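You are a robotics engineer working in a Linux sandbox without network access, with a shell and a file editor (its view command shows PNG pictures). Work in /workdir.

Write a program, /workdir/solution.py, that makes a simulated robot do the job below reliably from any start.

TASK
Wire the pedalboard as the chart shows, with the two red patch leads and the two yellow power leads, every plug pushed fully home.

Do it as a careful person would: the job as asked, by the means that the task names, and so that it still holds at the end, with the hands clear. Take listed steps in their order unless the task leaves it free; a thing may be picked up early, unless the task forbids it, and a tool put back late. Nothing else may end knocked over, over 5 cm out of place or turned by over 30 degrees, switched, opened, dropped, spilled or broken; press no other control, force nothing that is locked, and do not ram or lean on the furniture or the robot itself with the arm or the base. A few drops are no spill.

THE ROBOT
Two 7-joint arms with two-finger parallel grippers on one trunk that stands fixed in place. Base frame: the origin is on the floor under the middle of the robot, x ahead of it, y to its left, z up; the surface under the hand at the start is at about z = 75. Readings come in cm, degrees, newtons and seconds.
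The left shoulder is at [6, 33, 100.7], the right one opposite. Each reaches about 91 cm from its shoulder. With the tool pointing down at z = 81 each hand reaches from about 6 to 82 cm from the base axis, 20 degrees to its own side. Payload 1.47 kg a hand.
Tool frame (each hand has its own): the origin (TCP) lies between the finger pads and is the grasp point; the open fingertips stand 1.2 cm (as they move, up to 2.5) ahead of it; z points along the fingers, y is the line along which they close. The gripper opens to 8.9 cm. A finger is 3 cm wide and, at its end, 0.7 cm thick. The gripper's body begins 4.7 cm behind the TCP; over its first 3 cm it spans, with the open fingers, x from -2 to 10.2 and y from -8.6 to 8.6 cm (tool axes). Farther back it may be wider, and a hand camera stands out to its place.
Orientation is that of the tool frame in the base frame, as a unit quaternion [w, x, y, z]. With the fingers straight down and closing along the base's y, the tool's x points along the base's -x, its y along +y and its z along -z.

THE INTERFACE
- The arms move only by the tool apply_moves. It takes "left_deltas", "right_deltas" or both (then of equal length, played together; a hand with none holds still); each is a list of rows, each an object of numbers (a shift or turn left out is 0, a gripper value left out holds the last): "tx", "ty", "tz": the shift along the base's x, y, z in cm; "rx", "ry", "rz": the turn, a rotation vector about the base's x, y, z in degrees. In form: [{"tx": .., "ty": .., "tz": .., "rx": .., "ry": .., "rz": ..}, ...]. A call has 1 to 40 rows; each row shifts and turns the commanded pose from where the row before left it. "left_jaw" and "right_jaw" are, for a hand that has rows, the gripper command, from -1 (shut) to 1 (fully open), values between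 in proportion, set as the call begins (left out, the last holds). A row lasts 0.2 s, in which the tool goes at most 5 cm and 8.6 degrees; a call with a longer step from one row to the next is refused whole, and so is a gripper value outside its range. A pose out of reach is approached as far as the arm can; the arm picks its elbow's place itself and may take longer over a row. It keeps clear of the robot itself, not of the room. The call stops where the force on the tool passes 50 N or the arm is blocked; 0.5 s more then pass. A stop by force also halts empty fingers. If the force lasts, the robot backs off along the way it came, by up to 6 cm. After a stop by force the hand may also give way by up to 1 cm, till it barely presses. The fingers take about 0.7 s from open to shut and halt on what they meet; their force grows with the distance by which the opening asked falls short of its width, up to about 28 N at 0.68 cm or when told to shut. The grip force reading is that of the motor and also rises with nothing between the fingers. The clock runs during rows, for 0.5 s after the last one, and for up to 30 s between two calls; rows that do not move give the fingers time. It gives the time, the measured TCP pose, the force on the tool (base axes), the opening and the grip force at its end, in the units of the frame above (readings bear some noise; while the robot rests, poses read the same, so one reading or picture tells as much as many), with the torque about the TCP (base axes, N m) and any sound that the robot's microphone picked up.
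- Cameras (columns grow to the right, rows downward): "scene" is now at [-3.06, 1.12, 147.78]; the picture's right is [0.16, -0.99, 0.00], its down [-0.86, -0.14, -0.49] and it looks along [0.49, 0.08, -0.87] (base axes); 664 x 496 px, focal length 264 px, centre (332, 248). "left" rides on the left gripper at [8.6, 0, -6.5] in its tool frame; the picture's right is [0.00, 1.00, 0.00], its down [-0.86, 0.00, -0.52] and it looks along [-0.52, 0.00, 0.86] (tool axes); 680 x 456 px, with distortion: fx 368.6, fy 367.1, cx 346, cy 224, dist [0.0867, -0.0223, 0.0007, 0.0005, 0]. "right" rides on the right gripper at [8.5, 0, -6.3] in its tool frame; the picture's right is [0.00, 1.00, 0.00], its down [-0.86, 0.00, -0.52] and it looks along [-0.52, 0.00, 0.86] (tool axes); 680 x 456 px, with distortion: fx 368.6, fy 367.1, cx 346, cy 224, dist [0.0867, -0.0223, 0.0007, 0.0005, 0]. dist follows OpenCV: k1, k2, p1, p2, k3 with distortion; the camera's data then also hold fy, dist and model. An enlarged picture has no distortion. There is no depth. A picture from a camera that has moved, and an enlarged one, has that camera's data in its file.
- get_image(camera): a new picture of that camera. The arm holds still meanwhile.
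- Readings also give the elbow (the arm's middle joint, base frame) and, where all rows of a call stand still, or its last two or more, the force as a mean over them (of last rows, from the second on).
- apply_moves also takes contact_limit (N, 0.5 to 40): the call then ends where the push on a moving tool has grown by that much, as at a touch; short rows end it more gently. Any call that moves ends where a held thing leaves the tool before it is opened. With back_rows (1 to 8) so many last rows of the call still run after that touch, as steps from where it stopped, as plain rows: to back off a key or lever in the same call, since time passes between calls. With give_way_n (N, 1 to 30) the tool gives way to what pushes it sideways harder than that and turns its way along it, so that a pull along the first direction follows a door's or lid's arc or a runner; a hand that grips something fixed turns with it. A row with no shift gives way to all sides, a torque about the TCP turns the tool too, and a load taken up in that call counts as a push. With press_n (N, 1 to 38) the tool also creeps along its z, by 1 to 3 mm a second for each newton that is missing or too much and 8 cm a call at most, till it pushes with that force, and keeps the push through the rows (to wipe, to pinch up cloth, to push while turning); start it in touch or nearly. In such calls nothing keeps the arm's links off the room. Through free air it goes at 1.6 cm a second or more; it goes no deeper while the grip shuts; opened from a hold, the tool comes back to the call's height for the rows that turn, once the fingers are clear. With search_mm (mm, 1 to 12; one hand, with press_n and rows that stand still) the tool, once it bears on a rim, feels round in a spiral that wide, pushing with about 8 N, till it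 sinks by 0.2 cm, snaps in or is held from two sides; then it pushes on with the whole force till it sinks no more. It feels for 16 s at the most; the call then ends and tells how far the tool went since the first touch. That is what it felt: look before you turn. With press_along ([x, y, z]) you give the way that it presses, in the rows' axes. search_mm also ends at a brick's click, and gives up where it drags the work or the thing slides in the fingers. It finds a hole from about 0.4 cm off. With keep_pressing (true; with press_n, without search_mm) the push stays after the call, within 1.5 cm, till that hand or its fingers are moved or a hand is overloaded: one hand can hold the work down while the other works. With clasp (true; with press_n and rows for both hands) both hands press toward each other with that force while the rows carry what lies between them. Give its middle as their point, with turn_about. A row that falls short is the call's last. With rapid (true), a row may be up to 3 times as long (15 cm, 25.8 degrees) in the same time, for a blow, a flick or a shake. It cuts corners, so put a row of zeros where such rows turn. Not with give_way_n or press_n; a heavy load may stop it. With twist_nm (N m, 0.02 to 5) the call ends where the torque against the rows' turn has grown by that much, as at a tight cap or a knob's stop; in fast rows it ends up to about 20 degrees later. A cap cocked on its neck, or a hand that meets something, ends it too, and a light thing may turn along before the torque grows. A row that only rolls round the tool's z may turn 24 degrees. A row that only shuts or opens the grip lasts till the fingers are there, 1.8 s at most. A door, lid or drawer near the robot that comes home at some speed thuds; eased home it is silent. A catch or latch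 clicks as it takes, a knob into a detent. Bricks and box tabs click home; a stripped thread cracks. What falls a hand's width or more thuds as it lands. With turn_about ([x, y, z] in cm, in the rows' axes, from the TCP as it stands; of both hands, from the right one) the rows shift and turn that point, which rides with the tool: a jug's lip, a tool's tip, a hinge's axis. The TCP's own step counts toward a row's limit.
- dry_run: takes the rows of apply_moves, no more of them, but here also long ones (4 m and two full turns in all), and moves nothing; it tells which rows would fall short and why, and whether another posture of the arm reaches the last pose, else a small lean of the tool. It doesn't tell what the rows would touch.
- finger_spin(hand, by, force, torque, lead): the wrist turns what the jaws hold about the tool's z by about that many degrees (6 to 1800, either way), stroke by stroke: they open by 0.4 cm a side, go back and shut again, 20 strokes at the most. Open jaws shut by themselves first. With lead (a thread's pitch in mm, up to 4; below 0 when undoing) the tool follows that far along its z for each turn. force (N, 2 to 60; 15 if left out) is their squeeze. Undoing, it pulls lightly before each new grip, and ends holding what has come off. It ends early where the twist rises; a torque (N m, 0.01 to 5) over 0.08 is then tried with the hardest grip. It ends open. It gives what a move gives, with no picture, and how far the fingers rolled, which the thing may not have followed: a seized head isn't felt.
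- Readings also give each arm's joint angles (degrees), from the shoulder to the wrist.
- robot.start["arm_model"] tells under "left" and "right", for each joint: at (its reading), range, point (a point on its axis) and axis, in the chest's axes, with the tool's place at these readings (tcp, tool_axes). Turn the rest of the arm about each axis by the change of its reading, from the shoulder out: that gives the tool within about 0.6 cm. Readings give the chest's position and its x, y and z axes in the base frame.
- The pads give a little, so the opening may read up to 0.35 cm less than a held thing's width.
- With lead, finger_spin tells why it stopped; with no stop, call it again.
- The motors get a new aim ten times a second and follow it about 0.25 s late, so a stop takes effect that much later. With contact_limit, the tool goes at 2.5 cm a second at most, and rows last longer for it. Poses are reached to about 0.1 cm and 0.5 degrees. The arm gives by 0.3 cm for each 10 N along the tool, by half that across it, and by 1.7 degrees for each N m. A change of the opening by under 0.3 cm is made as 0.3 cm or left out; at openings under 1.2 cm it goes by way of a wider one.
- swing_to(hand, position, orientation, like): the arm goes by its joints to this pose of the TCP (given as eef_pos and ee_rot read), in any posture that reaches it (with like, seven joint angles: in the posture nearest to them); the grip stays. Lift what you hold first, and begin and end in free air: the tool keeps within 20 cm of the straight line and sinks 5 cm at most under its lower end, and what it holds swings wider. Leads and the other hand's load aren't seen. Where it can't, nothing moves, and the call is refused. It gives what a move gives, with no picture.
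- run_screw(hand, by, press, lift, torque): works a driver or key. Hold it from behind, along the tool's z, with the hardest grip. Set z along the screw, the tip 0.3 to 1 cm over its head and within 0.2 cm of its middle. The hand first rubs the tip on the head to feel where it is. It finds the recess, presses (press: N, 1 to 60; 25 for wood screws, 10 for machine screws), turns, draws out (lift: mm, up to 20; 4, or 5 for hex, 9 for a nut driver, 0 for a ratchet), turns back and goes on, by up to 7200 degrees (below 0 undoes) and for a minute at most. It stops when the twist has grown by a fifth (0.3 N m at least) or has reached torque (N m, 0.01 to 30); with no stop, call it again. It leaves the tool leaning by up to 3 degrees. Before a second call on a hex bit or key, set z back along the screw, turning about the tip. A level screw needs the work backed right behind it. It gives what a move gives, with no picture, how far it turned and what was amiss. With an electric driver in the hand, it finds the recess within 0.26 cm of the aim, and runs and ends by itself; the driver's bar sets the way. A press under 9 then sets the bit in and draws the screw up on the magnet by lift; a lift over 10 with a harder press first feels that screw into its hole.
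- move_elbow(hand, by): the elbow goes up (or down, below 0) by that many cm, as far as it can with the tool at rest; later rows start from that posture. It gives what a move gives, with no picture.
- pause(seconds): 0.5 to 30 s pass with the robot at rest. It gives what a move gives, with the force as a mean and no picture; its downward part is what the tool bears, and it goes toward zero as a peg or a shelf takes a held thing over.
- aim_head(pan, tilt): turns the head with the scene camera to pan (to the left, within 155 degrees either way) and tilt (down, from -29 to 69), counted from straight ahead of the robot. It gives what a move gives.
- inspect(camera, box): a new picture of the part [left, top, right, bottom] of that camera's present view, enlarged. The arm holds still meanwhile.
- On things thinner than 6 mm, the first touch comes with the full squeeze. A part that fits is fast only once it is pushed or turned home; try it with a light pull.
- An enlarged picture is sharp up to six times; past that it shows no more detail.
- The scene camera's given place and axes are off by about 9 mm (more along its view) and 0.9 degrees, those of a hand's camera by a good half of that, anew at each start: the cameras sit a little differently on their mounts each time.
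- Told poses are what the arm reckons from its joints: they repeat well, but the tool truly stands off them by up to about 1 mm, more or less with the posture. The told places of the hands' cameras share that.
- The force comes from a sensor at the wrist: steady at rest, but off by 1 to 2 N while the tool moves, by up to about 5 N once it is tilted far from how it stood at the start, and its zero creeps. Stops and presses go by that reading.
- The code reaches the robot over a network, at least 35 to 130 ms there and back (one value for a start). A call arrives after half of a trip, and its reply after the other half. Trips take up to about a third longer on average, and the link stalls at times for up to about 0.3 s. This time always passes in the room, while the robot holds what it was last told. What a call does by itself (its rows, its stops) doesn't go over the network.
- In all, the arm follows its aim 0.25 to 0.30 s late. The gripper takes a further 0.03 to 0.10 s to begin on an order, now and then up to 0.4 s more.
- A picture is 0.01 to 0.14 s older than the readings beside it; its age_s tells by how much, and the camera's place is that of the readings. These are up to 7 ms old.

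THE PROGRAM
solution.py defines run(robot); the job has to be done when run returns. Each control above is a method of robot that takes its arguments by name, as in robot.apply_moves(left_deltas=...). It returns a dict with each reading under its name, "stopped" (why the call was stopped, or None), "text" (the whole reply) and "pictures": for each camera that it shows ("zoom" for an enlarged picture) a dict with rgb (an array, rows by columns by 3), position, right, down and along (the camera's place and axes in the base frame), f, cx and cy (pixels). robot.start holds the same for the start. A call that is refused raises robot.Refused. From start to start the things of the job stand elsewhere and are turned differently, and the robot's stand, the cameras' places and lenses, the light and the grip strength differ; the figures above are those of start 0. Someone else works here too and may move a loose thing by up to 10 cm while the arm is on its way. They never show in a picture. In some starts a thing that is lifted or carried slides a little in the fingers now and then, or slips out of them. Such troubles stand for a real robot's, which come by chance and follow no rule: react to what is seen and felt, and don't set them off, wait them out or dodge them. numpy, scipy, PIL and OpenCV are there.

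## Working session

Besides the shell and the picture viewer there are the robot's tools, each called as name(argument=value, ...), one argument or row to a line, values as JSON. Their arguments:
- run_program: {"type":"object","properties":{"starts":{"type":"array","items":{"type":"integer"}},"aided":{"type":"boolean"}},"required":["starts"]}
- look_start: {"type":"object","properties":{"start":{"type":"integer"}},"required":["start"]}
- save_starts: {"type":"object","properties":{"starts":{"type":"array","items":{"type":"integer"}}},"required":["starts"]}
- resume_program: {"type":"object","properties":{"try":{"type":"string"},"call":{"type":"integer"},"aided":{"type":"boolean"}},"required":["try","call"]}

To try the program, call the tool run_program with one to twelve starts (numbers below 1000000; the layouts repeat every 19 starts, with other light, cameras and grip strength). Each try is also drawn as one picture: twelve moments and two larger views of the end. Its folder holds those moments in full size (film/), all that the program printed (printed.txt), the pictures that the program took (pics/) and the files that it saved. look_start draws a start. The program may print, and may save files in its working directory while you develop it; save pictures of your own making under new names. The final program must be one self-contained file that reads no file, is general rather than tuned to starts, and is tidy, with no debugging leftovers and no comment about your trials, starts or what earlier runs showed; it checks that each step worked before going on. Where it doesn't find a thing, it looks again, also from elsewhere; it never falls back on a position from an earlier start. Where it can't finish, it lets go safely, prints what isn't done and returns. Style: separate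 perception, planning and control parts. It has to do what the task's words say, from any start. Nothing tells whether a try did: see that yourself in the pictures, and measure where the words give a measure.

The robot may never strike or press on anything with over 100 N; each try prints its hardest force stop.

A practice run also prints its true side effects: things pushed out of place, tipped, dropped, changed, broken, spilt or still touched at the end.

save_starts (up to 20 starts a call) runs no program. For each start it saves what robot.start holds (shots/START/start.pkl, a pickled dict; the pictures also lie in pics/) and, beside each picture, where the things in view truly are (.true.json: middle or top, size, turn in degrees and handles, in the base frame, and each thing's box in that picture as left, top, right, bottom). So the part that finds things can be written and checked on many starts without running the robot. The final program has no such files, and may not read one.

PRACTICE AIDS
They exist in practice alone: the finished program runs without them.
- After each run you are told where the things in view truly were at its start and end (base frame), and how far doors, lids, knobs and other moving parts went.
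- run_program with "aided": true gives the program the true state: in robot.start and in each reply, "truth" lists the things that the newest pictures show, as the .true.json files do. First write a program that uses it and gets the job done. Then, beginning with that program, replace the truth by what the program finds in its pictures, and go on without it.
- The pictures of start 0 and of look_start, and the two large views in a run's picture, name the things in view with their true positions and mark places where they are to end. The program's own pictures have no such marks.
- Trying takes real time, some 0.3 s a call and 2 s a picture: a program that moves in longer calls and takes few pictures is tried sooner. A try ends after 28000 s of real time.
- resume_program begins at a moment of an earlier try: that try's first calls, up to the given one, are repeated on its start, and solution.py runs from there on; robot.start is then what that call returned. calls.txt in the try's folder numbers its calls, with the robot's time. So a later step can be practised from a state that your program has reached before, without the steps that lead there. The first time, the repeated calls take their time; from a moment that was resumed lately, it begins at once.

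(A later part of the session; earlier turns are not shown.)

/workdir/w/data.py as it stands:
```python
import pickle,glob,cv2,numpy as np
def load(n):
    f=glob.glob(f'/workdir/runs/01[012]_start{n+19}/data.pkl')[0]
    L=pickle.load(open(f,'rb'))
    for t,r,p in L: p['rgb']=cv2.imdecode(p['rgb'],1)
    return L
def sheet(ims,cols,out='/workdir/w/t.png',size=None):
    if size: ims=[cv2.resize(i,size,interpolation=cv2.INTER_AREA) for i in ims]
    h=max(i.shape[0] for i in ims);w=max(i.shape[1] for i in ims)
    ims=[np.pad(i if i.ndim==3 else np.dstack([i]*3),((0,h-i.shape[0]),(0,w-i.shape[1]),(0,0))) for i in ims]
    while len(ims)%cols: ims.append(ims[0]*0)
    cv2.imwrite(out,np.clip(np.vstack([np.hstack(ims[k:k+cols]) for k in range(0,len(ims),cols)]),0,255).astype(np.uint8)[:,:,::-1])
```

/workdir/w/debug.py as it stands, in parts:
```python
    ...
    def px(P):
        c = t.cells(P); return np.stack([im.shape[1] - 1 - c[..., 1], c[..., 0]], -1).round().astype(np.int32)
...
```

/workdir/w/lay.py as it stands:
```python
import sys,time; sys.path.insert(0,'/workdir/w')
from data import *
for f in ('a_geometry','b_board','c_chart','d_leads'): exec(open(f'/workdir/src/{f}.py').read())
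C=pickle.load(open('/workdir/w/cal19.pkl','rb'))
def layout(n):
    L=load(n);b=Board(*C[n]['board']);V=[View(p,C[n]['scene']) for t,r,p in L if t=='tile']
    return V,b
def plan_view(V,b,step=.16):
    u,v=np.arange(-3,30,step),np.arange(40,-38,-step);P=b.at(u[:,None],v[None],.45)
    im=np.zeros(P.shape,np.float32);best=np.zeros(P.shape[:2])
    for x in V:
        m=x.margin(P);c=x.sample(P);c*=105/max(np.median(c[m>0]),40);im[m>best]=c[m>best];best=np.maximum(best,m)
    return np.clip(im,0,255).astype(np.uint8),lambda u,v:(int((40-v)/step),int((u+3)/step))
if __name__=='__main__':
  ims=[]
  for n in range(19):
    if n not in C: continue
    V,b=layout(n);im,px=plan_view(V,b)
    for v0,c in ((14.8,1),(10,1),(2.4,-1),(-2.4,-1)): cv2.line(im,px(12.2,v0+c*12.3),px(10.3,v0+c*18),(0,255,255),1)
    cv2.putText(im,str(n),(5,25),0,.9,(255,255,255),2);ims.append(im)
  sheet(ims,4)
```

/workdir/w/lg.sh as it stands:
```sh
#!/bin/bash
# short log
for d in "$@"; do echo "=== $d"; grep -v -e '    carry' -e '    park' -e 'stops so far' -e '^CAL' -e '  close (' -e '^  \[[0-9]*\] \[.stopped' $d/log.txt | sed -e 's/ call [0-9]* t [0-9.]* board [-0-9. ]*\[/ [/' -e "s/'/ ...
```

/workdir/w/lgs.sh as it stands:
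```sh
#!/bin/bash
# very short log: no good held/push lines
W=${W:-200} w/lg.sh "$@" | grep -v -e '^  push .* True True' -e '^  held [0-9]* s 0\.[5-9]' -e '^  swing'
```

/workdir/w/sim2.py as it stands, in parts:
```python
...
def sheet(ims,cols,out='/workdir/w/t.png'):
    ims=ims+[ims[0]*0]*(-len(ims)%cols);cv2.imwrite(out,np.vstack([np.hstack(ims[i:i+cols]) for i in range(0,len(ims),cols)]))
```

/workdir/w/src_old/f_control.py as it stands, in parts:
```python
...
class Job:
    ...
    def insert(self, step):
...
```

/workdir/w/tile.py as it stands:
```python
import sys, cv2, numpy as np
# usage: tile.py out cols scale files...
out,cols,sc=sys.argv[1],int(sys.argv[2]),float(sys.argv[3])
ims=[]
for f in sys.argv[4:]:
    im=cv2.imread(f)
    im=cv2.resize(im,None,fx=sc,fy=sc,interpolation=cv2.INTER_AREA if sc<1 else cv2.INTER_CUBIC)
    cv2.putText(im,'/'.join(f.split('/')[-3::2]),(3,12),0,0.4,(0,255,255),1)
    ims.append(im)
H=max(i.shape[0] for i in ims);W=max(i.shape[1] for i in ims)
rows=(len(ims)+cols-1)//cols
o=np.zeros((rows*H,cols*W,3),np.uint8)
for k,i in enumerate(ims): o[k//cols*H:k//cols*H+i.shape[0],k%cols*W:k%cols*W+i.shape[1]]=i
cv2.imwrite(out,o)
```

```bash
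cd /workdir && W=230 w/lgs.sh runs/031_start* | grep -v SURVEY; python3 w/tile.py w/t.png 4 0.5 runs/031_start*/pinch?_1.jpg
```

```text
=== runs/031_start19
  TROUBLE 41 stopped in row 10 (right hand): TOUCH
PINCH 38 76 left -2.2585605752179845 (19.1,-12.2) inside [ -1.58 -18.64  -0.3 ]
 z 0.02999999999999714 [-0.1  1.2  4.1]
 width 0.32 27.6 [-0.1  0.8  3.4]
  t 129.3 w 0.28 [(array([-5.6 , -0.11, 20.75]), 6), (array([ 2.3 ,  0.39, 21.45]), 5)]
  t 132.9 w 0.28 [(array([-4.4 ,  0.09, 20.85]), 2), (array([ 3.8 ,  0.09, 21.45]), 2)]
  t 136.6 w 0.28 [(array([-4.3 ,  0.09, 20.95]), 2), (array([ 3.8 , -0.01, 21.45]), 2)]
  t 140.3 w 0.28 [(array([-4.3 , -0.01, 20.95]), 2), (array([ 3.9 , -0.01, 21.45]), 2)]
PINCH 49 78 left -67.03089256598662 (18.0,-10.4) inside [-11.47  -2.32  -0.3 ]
 z 0.040000000000002256 [ 0.1 -0.2  2.8]
 width 0.28 27.4 [-0.5  0.7  3.4]
  t 217.0 w 0.28 [(array([ 0.8 , -0.11, 25.45]), 4), (array([-5.7 ,  0.29, 15.45]), 7)]
  t 220.7 w 0.28 [(array([ 1.7 , -0.31, 25.55]), 2), (array([-5.3 ,  0.49, 15.55]), 5)]
  t 224.3 w 0.28 [(array([ 1.7 , -0.41, 25.55]), 2), (array([-5.3 ,  0.49, 15.55]), 5)]
  t 228.0 w 0.28 [(array([ 1.8 , -0.41, 25.55]), 2), (array([-5.3 ,  0.49, 15.55]), 5)]
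END real 291 s
=== runs/031_start34
  TROUBLE 41 stopped in row 11 (left hand): TOUCH
PINCH 38 76 right 2.0000018970593203 (18.2,-33.1) inside [  0.37 -18.99  -0.3 ]
 z -3.9968028886505635e-15 [-1.  -0.3  3.3]
 width 0.31 25.0 [ 1.  -0.5  2.5]
  t 126.1 w 0.27 [(array([-2.1 ,  0.11, 21.6 ]), 1), (array([ 5.4 , -0.69, 20.4 ]), 4)]
  t 129.8 w 0.24 [(array([-3.4 ,  0.01, 21.6 ]), 5), (array([ 4.4 , -0.19, 20.5 ]), 1)]
  t 133.4 w 0.24 [(array([-3.4 ,  0.01, 21.6 ]), 5), (array([ 4.4 , -0.19, 20.6 ]), 1)]
  t 137.0 w 0.24 [(array([-3.5 ,  0.01, 21.6 ]), 5), (array([ 4.4 , -0.19, 20.6 ]), 1)]
PINCH 48 76 right 69.21812595739428 (20.3,-31.7) inside [ 7.44  1.45 -0.3 ]
  TROUBLE 79 stopped in row 14 (right hand): TOUCH
 z 0.13000000000000567 [ 0.1 -0.2  0. ]
 width 0.27 25.2 [ 0.  -0.4  0. ]
  t 203.9 w 0.27 [(array([ 4.9 , -0.19, 15.7 ]), 12), (array([-1.3 ,  0.41, 26.3 ]), 6)]
  t 207.5 w 0.27 [(array([ 4.6 ,  0.11, 15.7 ]), 10), (array([-2.6 ,  0.11, 26.4 ]), 2)]
  t 211.1 w 0.27 [(array([ 4.6 ,  0.11, 15.7 ]), 10), (array([-2.6 ,  0.11, 26.4 ]), 2)]
  t 214.8 w 0.27 [(array([ 4.6 ,  0.11, 15.7 ]), 10), (array([-2.6 ,  0.11, 26.4 ]), 2)]
END real 287 s
=== runs/031_start36
  TROUBLE 41 stopped in row 10 (right hand): TOUCH
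PINCH 38 76 left 6.913409962586542 (18.2,-21.0) inside [  0.69 -18.87  -0.3 ]
 z -0.020000000000000018 [-0.3  0.6  2.4]
 width 0.29 28.5 [0.  0.6 2.2]
  t 128.2 w 0.29 [(array([-5.3 , -0.35, 21.11]), 5), (array([ 2.8 ,  0.15, 20.91]), 4)]
  t 131.9 w 0.29 [(array([-4.1 , -0.15, 21.21]), 2), (array([ 4.1 , -0.15, 20.91]), 1)]
  t 135.5 w 0.29 [(array([-4.  , -0.15, 21.21]), 1), (array([ 4.  , -0.05, 20.91]), 2)]
  t 139.1 w 0.25 [(array([-4.1 , -0.25, 21.21]), 1), (array([ 4.2 , -0.15, 20.91]), 2)]
  [71] [heard: thud, thud]
HANDVIEW 4 [r:(5.5,16.0,-86)-(11.5,15.6,-85), r:(11.4,-5.9,88)-(5.4,-6.1,89), y:(17.9,9.0,-82)-(23.8,8.2,-81)]
HANDVIEW 5 [r:(11.5,-5.7,89)-(5.5,-5.9,90), r:(11.6,15.8,-88)-(5.6,16.2,-87), y:(23.9,8.4,-82)-(18.0,9.2,-83)]
PINCH 48 77 right -69.66060678086204 (19.7,24.3) inside [14.39  7.33 -0.3 ]
 z -0.020000000000000018 [-0.5 -1.   3.3]
 width 0.29 27.7 [ 0.3 -0.6  2.9]
  t 235.0 w 0.25 [(array([ 3.5 ,  0.05, 17.11]), 2), (array([-4.2 ,  0.25, 25.31]), 5)]
  t 238.6 w 0.25 [(array([ 4.2 ,  0.05, 17.11]), 4), (array([-2.5 ,  0.15, 25.31]), 2)]
  t 242.2 w 0.25 [(array([ 4.3 ,  0.05, 17.11]), 4), (array([-2.4 ,  0.15, 25.31]), 2)]
  t 245.8 w 0.22 [(array([ 4.3 ,  0.05, 17.11]), 4), (array([-2.3 ,  0.15, 25.31]), 2)]
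END real 375 s
=== runs/031_start37
  TROUBLE 44 stopped in row 11 (left hand): TOUCH
PINCH 38 76 left -3.6224029298394953 (17.1,24.7) inside [ 0.95 18.8  -0.3 ]
 z -0.009999999999994902 [ 0.  -0.1  1. ]
 width 0.29 27.6 [ 0.3 -0.1  2.2]
  t 128.6 w 0.23 [(array([ 4.8 ,  0.32, 20.6 ]), 3), (array([-2.8 , -0.18, 21.6 ]), 4)]
  t 132.2 w 0.2 [(array([ 4.2 ,  0.02, 20.7 ]), 2), (array([-3.6 ,  0.02, 21.7 ]), 2)]
  t 135.8 w 0.2 [(array([ 4.2 ,  0.02, 20.7 ]), 2), (array([-3.6 ,  0.02, 21.7 ]), 2)]
  t 139.4 w 0.17 [(array([ 4.2 ,  0.02, 20.7 ]), 2), (array([-3.7 , -0.08, 21.7 ]), 2)]
  TROUBLE 70 stopped in row 15 (left hand): the held thing left the tool
```

View /workdir/w/t.png

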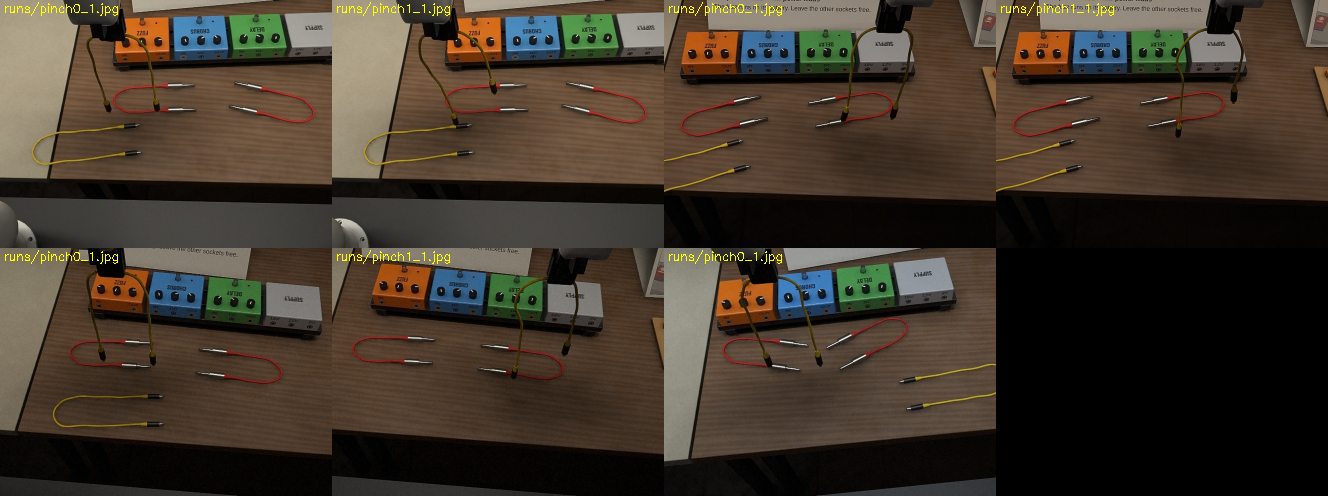

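```bash
cd /workdir && cat > w/zl.py <<'EOF'
import sys; sys.path.insert(0,'/workdir/w')
from lay import *
ims=[]
for n in map(int,sys.argv[1:]):
    V,b=layout(n);im,px=plan_view(V,b,.07);im=np.ascontiguousarray(im)
    for v0 in (14.8,10,2.4,-2.4): cv2.line(im,px(0,v0),px(13,v0),(0,255,255),1)
    for v0 in (-6.2,-18.6): cv2.line(im,px(0,v0),px(17,v0),(255,255,255),1)
    cv2.putText(im,str(n),(105,25),0,.9,(255,255,255),2);ims.append(im[:,100:-100])
sheet(ims,2)
EOF
python3 w/zl.py 2 1 10 3 4 13
```

```text
(no output)
```

View /workdir/w/t.png

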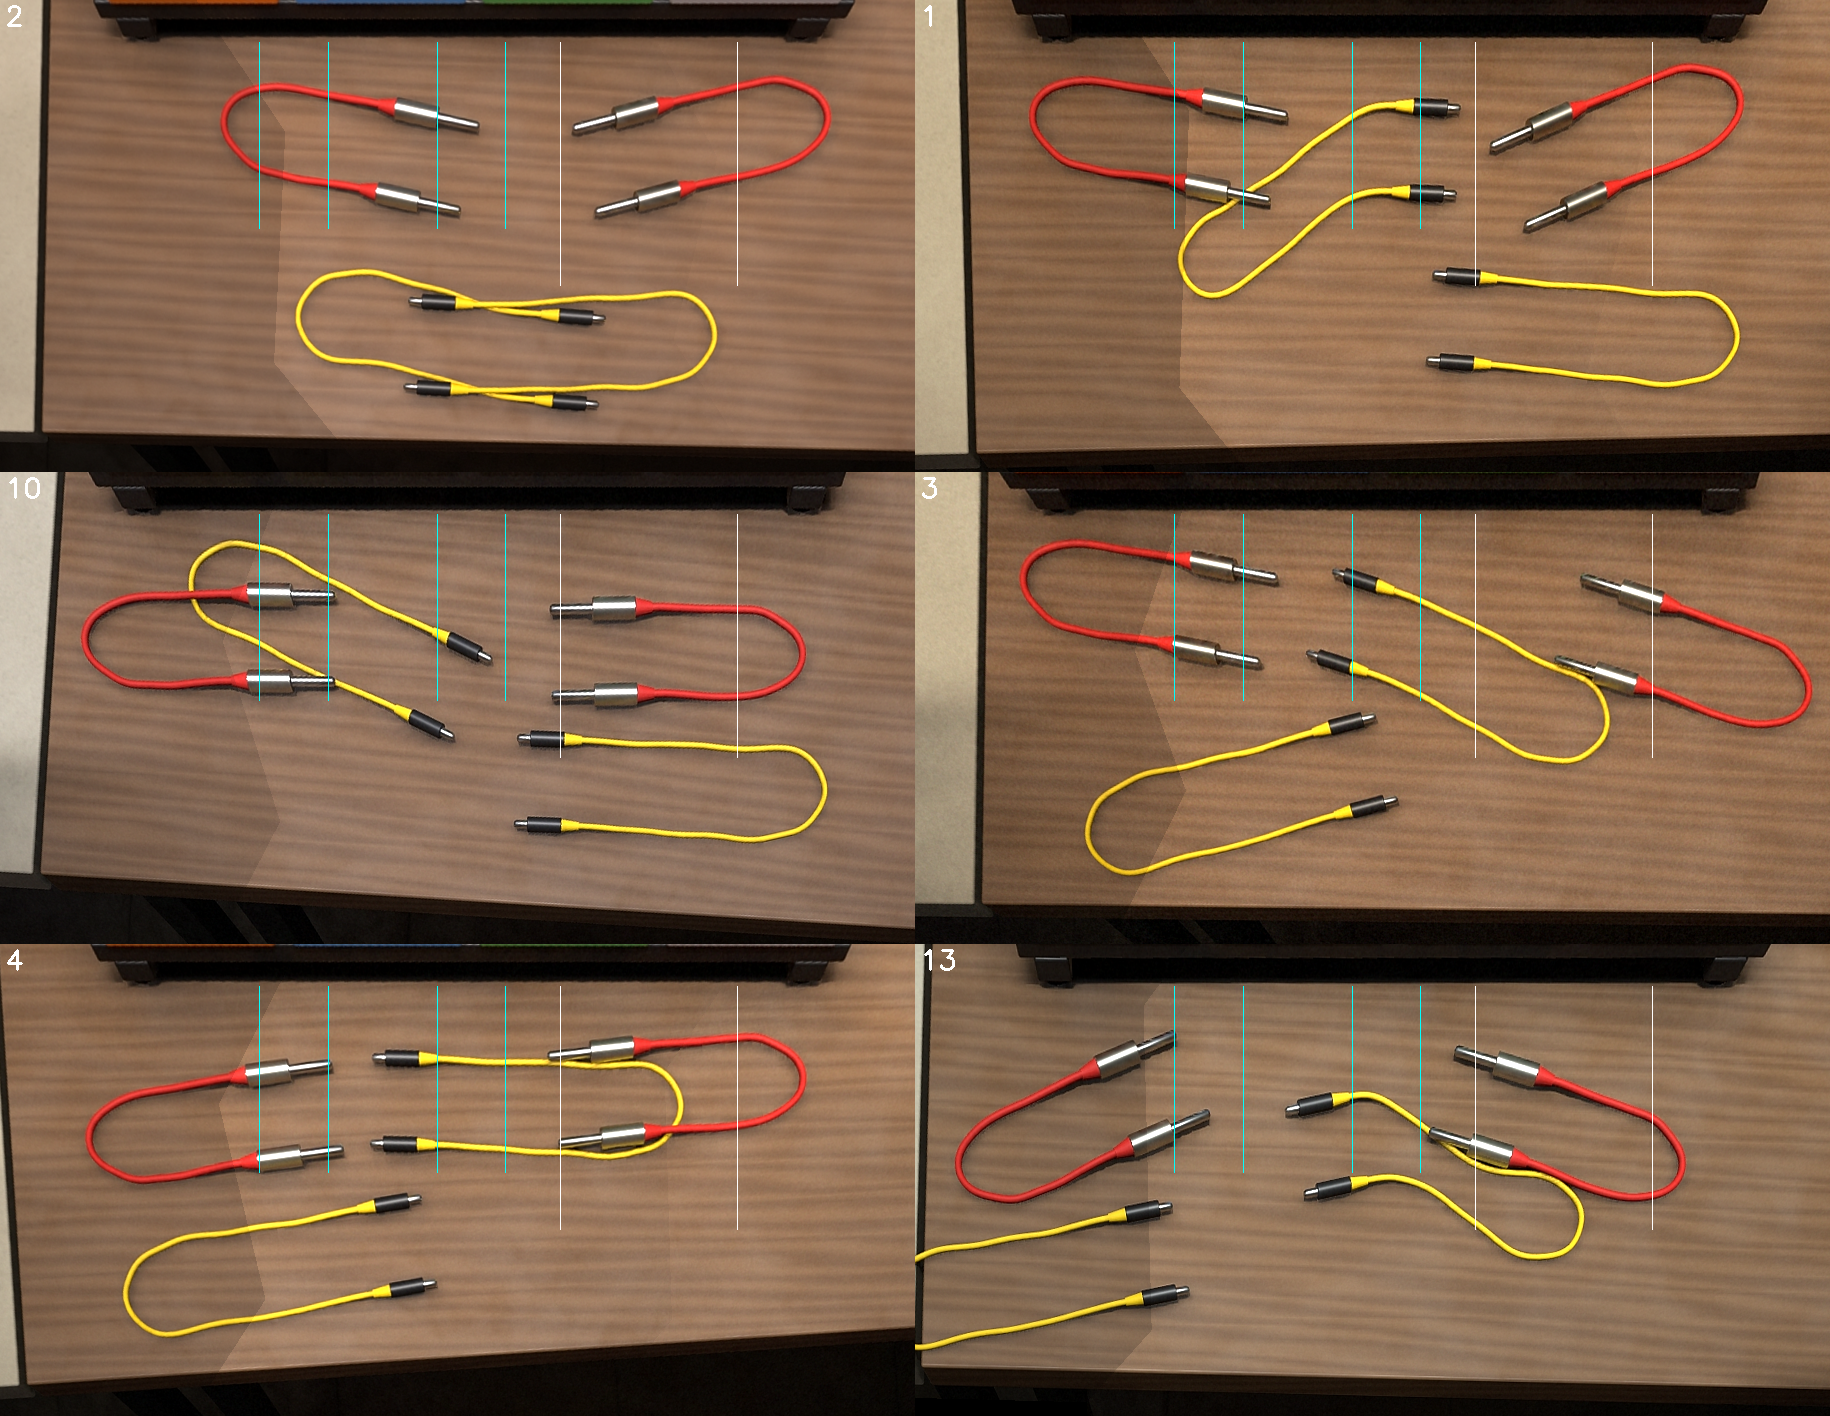

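```bash
cd /workdir && for d in runs/02[0-9]_start*; do n=${d##*start}; n=${n%%_*}; [ $((n%19)) = 2 ] && echo $d; done; ls runs | tail -30
```

```text
runs/020_start116
runs/021_start135
runs/022_start154
runs/027_start192
runs/028_start211
027_start202
027_start203
027_start205
027_start206
028_start209
028_start210
028_start211
028_start215
028_start216
028_start217
028_start218
028_start220
028_start223
028_start224
028_start226
028_start227
029_start19
029_start27
029_start28
029_start30
029_start33
029_start34
030_start19
030_start25
030_start28
030_start30
031_start19
031_start34
031_start36
031_start37
```

```bash
cd /workdir && W=200 w/lgs.sh runs/027_start192 runs/028_start211 runs/022_start154 | cut -c1-200; python3 w/tile.py w/t.png 3 0.5 runs/027_start192/sv0[6-9].jpg runs/028_start211/sv0[2-9].jpg
```

```text
=== runs/027_start192
SURVEY 1 [r:(10.4,-14.5,106)-(4.6,-12.9,106), r:(10.6,6.7,-104)-(4.7,5.4,-104), y:(24.2,1.4,89)-(18.2,1.1,88), y:(19.1,-6.1,-95)-(25.0,-5.6,-96)]
  TROUBLE 41 stopped in row 11 (left hand): TOUCH
SURVEY 2 [r:(10.6,6.7,-104)-(4.7,5.4,-104), r:(10.4,-14.5,106)-(4.6,-12.9,106), y:(24.2,1.4,89)-(18.2,1.1,88), y:(19.1,-6.1,-95)-(25.0,-5.6,-96)]
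STEP r (10.6,6.7,-104) left -102/2.8 -> chorus IN  @(12.0,29.0)  c0.4
  [59] [heard: thud, stopped in row 5 (left hand): the held thing left the tool
  TROUBLE 59 stopped in row 5 (left hand): the held thing left the tool
  PUTDOWN [left] [0.0]
SURVEY 3 [r:(10.4,-14.5,106)-(4.6,-12.9,106), r:(12.2,6.5,-103)-(5.1,5.4,-97), y:(24.2,1.4,89)-(18.2,1.1,88), y:(19.1,-6.1,-96)-(25.0,-5.6,-96)]
STEP r (12.2,6.5,-103) left -101/2.8 -> chorus IN  @(12.0,29.0)  c0.5
  held 1 s 0.33 dtip [-0.86  2.1 ] pitch 34.3 off [-0.  7.] w 1.32 truth-prior [ 0.24 -0.05  0.36] tilt 133 yaw -35
  TROUBLE 79 the plug has slid too far in the fingers
  PUTDOWN [left] [1.32]
SURVEY 4 [r:(10.4,-14.5,106)-(4.6,-12.9,106), r:(10.1,10.0,-19)-(8.5,17.2,-5), y:(24.2,1.4,89)-(18.2,1.1,88), y:(19.0,-6.1,-96)-(25.0,-5.6,-96)]
STEP r (10.4,-14.5,106) right 107/2.8 -> chorus OUT  @(12.0,-16.6)  c1.2
SURVEY 5 [r:chorus OUT-(12.3,-10.2,-71), r:(10.2,10.0,-18)-(8.6,17.2,-5), y:(24.2,1.4,88)-(18.2,1.1,88), y:(19.0,-6.1,-96)-(25.0,-5.6,-96)]
STEP r (12.3,-10.2,-71) left -70/2.8 -> delay IN    c0.7
SURVEY 6 [R2 r:(10.1,10.0,-19)-(8.5,17.2,-4), y:(24.2,1.4,88)-(18.2,1.1,88), y:(19.0,-6.1,-96)-(25.0,-5.6,-96)]
STEP r (10.1,10.0,-19) left -198/2.8 -> chorus IN  @(12.0,29.0)  c7.2
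SURVEY 7 [r:chorus IN-(13.0,21.6,74), R2 y:(24.2,1.4,88)-(18.2,1.1,88), y:(19.0,-6.1,-96)-(25.0,-5.6,-96)]
STEP r (13.0,21.6,74) left 76/2.8 -> fuzz OUT    c0.7
SURVEY 8 [R1 R2 y:(24.2,1.4,88)-(18.2,1.1,89), y:(19.1,-6.1,-95)-(25.1,-5.7,-95)]
STEP y hook(20.5,-13.4) right -86/0.0 ->  (16.7,-30.8)  via (16.4,-31.9) TOW 7 c9.6
  [256] [heard: thud, thud]
SURVEY 9 [R1 R2 y:(23.3,-17.4,99)-(21.7,-18.0,110)]
HANDVIEW 10 [R1 R2 y:(23.3,-17.4,97)-(21.6,-18.0,105)]
HANDVIEW 11 [R1 R2 y:(23.3,-17.4,97)-(21.7,-17.9,109)]
STEP y hook(17.3,-31.3) right -68/0.0 ->  (13.6,-32.0)  via (12.4,-32.2) TOW 13 c35.4
  TROUBLE 281 stopped in row 4 (right hand): TOUCH
SURVEY 12 [R1 R2 y:(25.1,-25.5,145)-(27.0,-25.5,138)]
HANDVIEW 13 [R1 r:chorus OUT-delay IN]
HANDVIEW 14 [R1 R2 y:(26.5,-28.1,162)]
STEP y hook(13.7,-33.5) right -31/0.0 ->  (9.9,-33.0)  via (8.7,-32.9) TOW 9 c46.3
SURVEY 15 [R1 R2 y:(25.4,-33.2,166)-(24.1,-31.9,175)]
HANDVIEW 16 [R1 r:chorus OUT-delay IN]
HANDVIEW 17 [R1 R2 y:(25.6,-33.2,158)-(24.2,-32.0,169)]
SURVEY 18 [R1 R2 y:(25.4,-33.2,166)-(24.1,-31.9,175)]
HANDVIEW 19 [R1 r:chorus OUT-delay IN]
HANDVIEW 20 [R1 R2 y:(25.5,-33.1,158)-(24.1,-31.9,170)]
SURVEY 21 [R1 R2 y:(25.4,-33.2,165)-(24.1,-31.9,175)]
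HANDVIEW 22 [R1 r:chorus OUT-delay IN]
HANDVIEW 23 [R1 R2 y:(25.5,-33.2,157)-(24.2,-31.9,170)]
SURVEY 24 [R1 R2 y:(25.4,-33.2,165)-(24.1,-31.9,175)]
HANDVIEW 25 [R1 r:chorus OUT-delay IN]
HANDVIEW 26 [R1 R2 y:(25.6,-33.1,158)-(24.2,-31.9,170)]
END real 1264 s
=== runs/028_start211
SURVEY 1 [r:(10.6,6.7,-103)-(4.6,5.4,-104), r:(10.4,-14.4,107)-(4.5,-12.9,107), y:(24.2,1.5,88)-(18.2,1.1,89), y:(19.1,-6.1,-95)-(25.0,-5.6,-96)]
  TROUBLE 41 stopped in row 10 (left hand): TOUCH
SURVEY 2 [r:(10.6,6.7,-104)-(4.6,5.4,-104), r:(10.4,-14.4,107)-(4.5,-12.9,107), y:(24.2,1.5,88)-(18.2,1.1,89), y:(19.1,-6.1,-95)-(25.0,-5.6,-96)]
STEP y (18.2,1.1,89)^ right 90/2.4 -> delay DC+supply 12V HANG(16.0,-49.5) w182 @(16.0,-17.0)  c17.4
SURVEY 3 [r:(10.4,-14.5,106)-(4.6,-12.9,106), r:(10.6,6.7,-104)-(4.7,5.4,-104), y:(19.0,-6.1,-96)-(21.6,-6.0,-79), y:(12.7,-18.5,79)]
  far (12.7,-18.5,79) spot (16.0,-17.0) hand (16.1,-49.4) trail 31.7 [left 81/2.1 c1.0, left -98/2.1 c5.0]
  [91] [heard: thud, stopped in row 6 (right hand): the held thing left the tool
  TROUBLE 91 stopped in row 6 (right hand): the held thing left the tool
  PUTDOWN [right] [0.0]
SURVEY 4 [r:(10.6,6.7,-104)-(4.7,5.4,-104), r:(9.9,-14.4,111)-(4.5,-12.9,109), y:delay DC-(9.8,-18.2,-66), y:(24.8,-3.6,-122)-(26.9,-4.7,-106)]
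STEP y delay DC right 1/2.0 -> delay DC+supply 12V HANG(17.0,-43.5) w-118 @(17.0,-11.0)  c23.4
  [110] [heard: pop]
  pull 1.02:-6/1 0.80:-6/1 0.17:0/2 -0.15:0/0 -0.40:0/0 -0.73:-0/0 -1.50:-0/0
  [116] [heard: thud, thud]
SURVEY 5 [r:(10.6,6.7,-103)-(4.7,5.4,-104), r:(4.5,-12.9,108)-(10.0,-14.4,110)]
  far None spot (17.0,-11.0) hand (16.9,-43.3) None None
SURVEY 6 [r:(10.6,6.7,-104)-(4.6,5.4,-104), r:(10.0,-14.4,106)-(4.5,-12.9,108), y:(20.6,-19.4,115)]
  far (20.6,-19.4,115) spot (17.0,-17.0) hand (16.9,-49.5) trail 30.9 [left 116/2.4 c2.1, left -63/2.4 c4.1]
  [140] [the left tool went since the first touch: [0.5, 0.09, 0.07], stopped in row 2 (left hand): it sank and bears again, or is held from two sides
  held 3 s 0.43 dtip [-0.07  0.02] pitch -0.2 off [5. 1.] w 0.95 truth-prior [ 0.05 -0.    0.04] tilt 90 yaw -2
SURVEY 7 [r:(10.6,6.7,-104)-(4.7,5.4,-104), r:(9.9,-14.4,106)-(4.5,-12.9,108), Y1]
HANDVIEW 8 [r:(10.6,6.7,-103)-(4.8,5.4,-103), r:(9.9,-14.5,104)-(4.5,-13.0,106), Y1]
HANDVIEW 9 [r:(10.0,-14.3,105)-(4.6,-12.8,109), r:(10.5,6.9,-104)-(4.7,5.5,-103), Y1]
SURVEY 10 [r:(10.6,6.7,-104)-(4.7,5.4,-104), r:(10.0,-14.4,106)-(4.5,-12.9,108), Y1]
HANDVIEW 11 [r:(10.6,6.7,-103)-(4.8,5.4,-104), r:(9.9,-14.6,104)-(4.4,-13.0,108), Y1]
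HANDVIEW 12 [r:(10.0,-14.3,104)-(4.5,-12.8,108), r:(10.4,6.9,-103)-(4.6,5.6,-103), Y1]
SURVEY 13 [r:(10.6,6.7,-104)-(4.7,5.4,-104), r:(10.0,-14.4,106)-(4.5,-12.9,108), Y1]
HANDVIEW 14 [r:(10.6,6.7,-104)-(4.8,5.4,-104), r:(9.9,-14.6,103)-(4.4,-13.1,108), Y1]
HANDVIEW 15 [r:(10.0,-14.3,105)-(4.5,-12.8,108), r:(10.5,6.9,-103)-(4.6,5.5,-104), Y1]
SURVEY 16 [r:(10.6,6.7,-104)-(4.7,5.4,-104), r:(10.0,-14.4,106)-(4.5,-12.9,108), Y1]
HANDVIEW 17 [r:(10.6,6.7,-103)-(4.8,5.4,-103), r:(9.9,-14.5,104)-(4.5,-13.0,106), Y1]
HANDVIEW 18 [r:(10.0,-14.3,105)-(4.5,-12.8,108), r:(10.5,6.9,-103)-(4.6,5.6,-103), Y1]
END real 907 s
=== runs/022_start154
SURVEY 1 [r:(10.4,-14.5,106)-(4.6,-12.9,106), r:(10.6,6.7,-104)-(4.7,5.4,-105), y:(24.1,1.4,88)-(18.2,1.1,89), y:(19.0,-6.1,-95)-(25.0,-5.6,-96)]
  TROUBLE 42 stopped in row 11 (left hand): TOUCH
SURVEY 2 [r:(10.4,-14.5,106)-(4.6,-12.9,106), r:(10.5,6.7,-104)-(4.7,5.3,-105), y:(24.1,1.4,88)-(18.2,1.1,89), y:(19.0,-6.1,-95)-(25.0,-5.6,-96)]
STEP r (10.5,6.7,-104) left -103/2.8 -> chorus IN  @(12.0,29.0)  c0.4
SURVEY 3 [r:chorus IN-(12.1,22.5,70), r:(10.4,-14.5,107)-(4.6,-12.9,106), y:(24.1,1.4,88)-(18.2,1.1,89), y:(19.0,-6.1,-96)-(25.0,-5.6,-95)]
STEP r (12.1,22.5,70) left 71/2.8 -> fuzz OUT    c0.6
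SURVEY 4 [R1 r:(10.4,-14.5,107)-(4.6,-12.9,106), y:(24.1,1.4,88)-(18.2,1.1,89), y:(19.0,-6.1,-95)-(25.0,-5.6,-96)]
STEP r (10.4,-14.5,107) right 108/2.8 -> chorus OUT  @(12.0,-16.6)  c1.2
SURVEY 5 [R1 r:chorus OUT-(12.4,-10.2,-73), y:(24.1,1.4,89)-(18.2,1.1,89), y:(19.0,-6.1,-95)-(25.0,-5.6,-96)]
STEP r (12.4,-10.2,-73) left -72/2.8 -> delay IN    c0.7
SURVEY 6 [R1 R2 y:(24.1,1.4,89)-(18.2,1.1,89), y:(19.0,-6.1,-96)-(25.0,-5.6,-95)]
STEP y (18.2,1.1,89)^ right 90/2.4 -> delay DC+supply 12V (16.0,-46.0) @(20.2,-18.3) via (18.2,1.7) c9.6
  TROUBLE 225 stopped in row 5 (right hand): the held thing left the tool
  PUTDOWN [right] [0.0]
SURVEY 7 [R1 R2 y:(25.3,-4.7,-103)-(27.0,-5.2,-105), y:(24.3,1.1,98)-(26.2,1.3,88)]
STEP y cable(22.0,-6.6) right 114/1.9 -> delay DC+supply 12V (8.0,-28.0) @(18.1,-11.5) via (22.0,-6.6) c12.4
SURVEY 8 [R1 R2 y:(24.7,-4.9,-109)-(26.9,-5.3,-91), y:(19.5,-7.5,121)]
  far (19.5,-7.5,121) spot (18.1,-11.5) hand (8.1,-28.0) trail 24.0 [left 122/2.4 c2.7, left -57/2.4 c4.0]
  LAYOVER (13.0,-22.0)
SURVEY 9 [R1 R2 y:(24.6,-5.0,-106)-(27.8,-5.1,-96), y:(13.5,-21.5,-82)]
  far (13.5,-21.5,-82) spot (13.0,-22.0) hand (13.0,6.0) trail 28.2 [right -81/2.4 c0.2, right 98/2.4 c4.2]
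SURVEY 10 [R1 R2 Y1, y:(24.6,-5.0,-106)-(27.8,-5.1,-95)]
STEP y (24.6,-5.0,-106) left -105/2.1 -> chorus DC+supply 9V (8.0,26.0) @(22.8,2.2) via (24.6,-5.6) c1.9
SURVEY 11 [R1 R2 Y1]
  far None spot (22.8,2.2) hand (8.0,26.1) None None
SURVEY 12 [R1 R2 Y1]
  far None spot (20.1,7.9) hand (10.0,33.9) None None
SURVEY 13 [R1 R2 Y1]
  far None spot (16.3,20.7) hand (10.0,48.1) None None
SURVEY 14 [R1 R2 Y1]
  far None spot (16.2,21.2) hand (8.0,47.9) None None
SURVEY 15 [R1 R2 Y1]
  far None spot (16.2,21.2) hand (8.0,48.0) None None
SURVEY 16 [R1 R2 Y1]
  far None spot (16.2,21.2) hand (8.0,48.0) None None
SURVEY 17 [R1 R2 Y1, y:chorus DC]
HANDVIEW 18 [R1 R2 Y1, y:chorus DC]
HANDVIEW 19 [R1 R2 Y1, y:chorus DC]
STEP y chorus DC right 1/2.0 -> chorus DC+supply 9V (24.0,-4.0) @(13.2,21.8) via (4.2,6.2) c10.3
  [393] [heard: pop]
  pull 1.08:-5/2 0.91:-7/1 0.19:0/2 -0.09:-1/2 -0.39:-1/2 -0.71:-1/2 -1.45:-1/2
  TROUBLE 398 stopped in row 18 (right hand): TOUCH
  PUTDOWN [right] [0.97]
SURVEY 20 [R1 R2 Y1, y:(6.2,6.6,-51)]
HANDVIEW 21 [R1 R2 Y1, y:(6.1,6.6,-51)]
HANDVIEW 22 [R1 R2 Y1, y:(6.2,6.7,-50)]
STEP y cable(17.2,13.5) right -36/1.9 ->  (28.4,13.4)   c36.2
  TROUBLE 425 a hand has lost its hold
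SURVEY 23 [R1 R2 Y1, y:(13.5,16.0,-29)]
HANDVIEW 24 [R1 R2 Y1, y:(13.6,16.1,-30)]
HANDVIEW 25 [R1 R2 Y1, y:(13.6,16.2,-27)]
STEP y cable(17.4,17.0) right 6/1.9 -> chorus DC+supply 9V (22.0,-0.0) @(14.1,22.1) via (19.7,17.0)LOW c11.0
  TROUBLE 453 stopped in row 20 (right hand): TOUCH
  PUTDOWN [right] [0.29]
SURVEY 26 [R1 R2 Y1, y:(19.0,1.6,-66)]
HANDVIEW 27 [R1 R2 Y1, y:(19.0,1.4,-64)]
HANDVIEW 28 [R1 R2 Y1, y:(19.0,1.7,-65)]
STEP y (19.0,1.6,-66) right -64/2.4 -> chorus DC+supply 9V (16.0,-6.0) @(13.0,21.8) via (18.7,1.0) c4.2
  TROUBLE 482 stopped in row 13 (right hand): TOUCH
  PUTDOWN [right] [1.01]
SURVEY 29 [R1 R2 Y1, y:(11.9,0.4,-27)]
HANDVIEW 30 [R1 R2 Y1, y:(9.6,2.9,4)]
HANDVIEW 31 [R1 R2 Y1, y:(9.5,3.5,-7)]
STEP y cable(16.0,3.2) right -39/1.9 -> chorus DC+supply 9V (18.0,-0.0) @(14.1,22.0) via (19.8,3.2)LOW c11.2
  TROUBLE 508 the fingers shut to 0.0 cm
SURVEY 32 [R1 R2 Y1, y:(10.5,3.6,13)]
HANDVIEW 33 [R1 R2 Y1, y:(10.6,3.6,13)]
HANDVIEW 34 [R1 R2 Y1, y:(10.5,3.6,13)]
STEP y cable(16.4,4.2) right 152/1.9 -> chorus DC+supply 9V (14.0,-0.0) @(12.9,21.5) via (16.4,4.2) c13.0
  TROUBLE 534 stopped in row 16 (right hand): TOUCH
  PUTDOWN [right] [0.21]
SURVEY 35 [R1 R2 Y1]
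HANDVIEW 36 [R1 R2 Y1]
HANDVIEW 37 [R1 R2 Y1, y:(12.0,0.6,-53)]
STEP y cable(14.9,4.8) right -64/1.9 -> chorus DC+supply 9V (16.0,-0.0) @(13.0,22.0) via (20.3,4.8)LOW c12.0
  TROUBLE 563 the fingers shut to 0.0 cm
SURVEY 38 [R1 R2 Y1, y:(11.8,0.0,-30)]
HANDVIEW 39 [R1 R2 Y1]
HANDVIEW 40 [R1 R2 Y1, y:(12.1,0.4,-52)]
END real 1679 s
```

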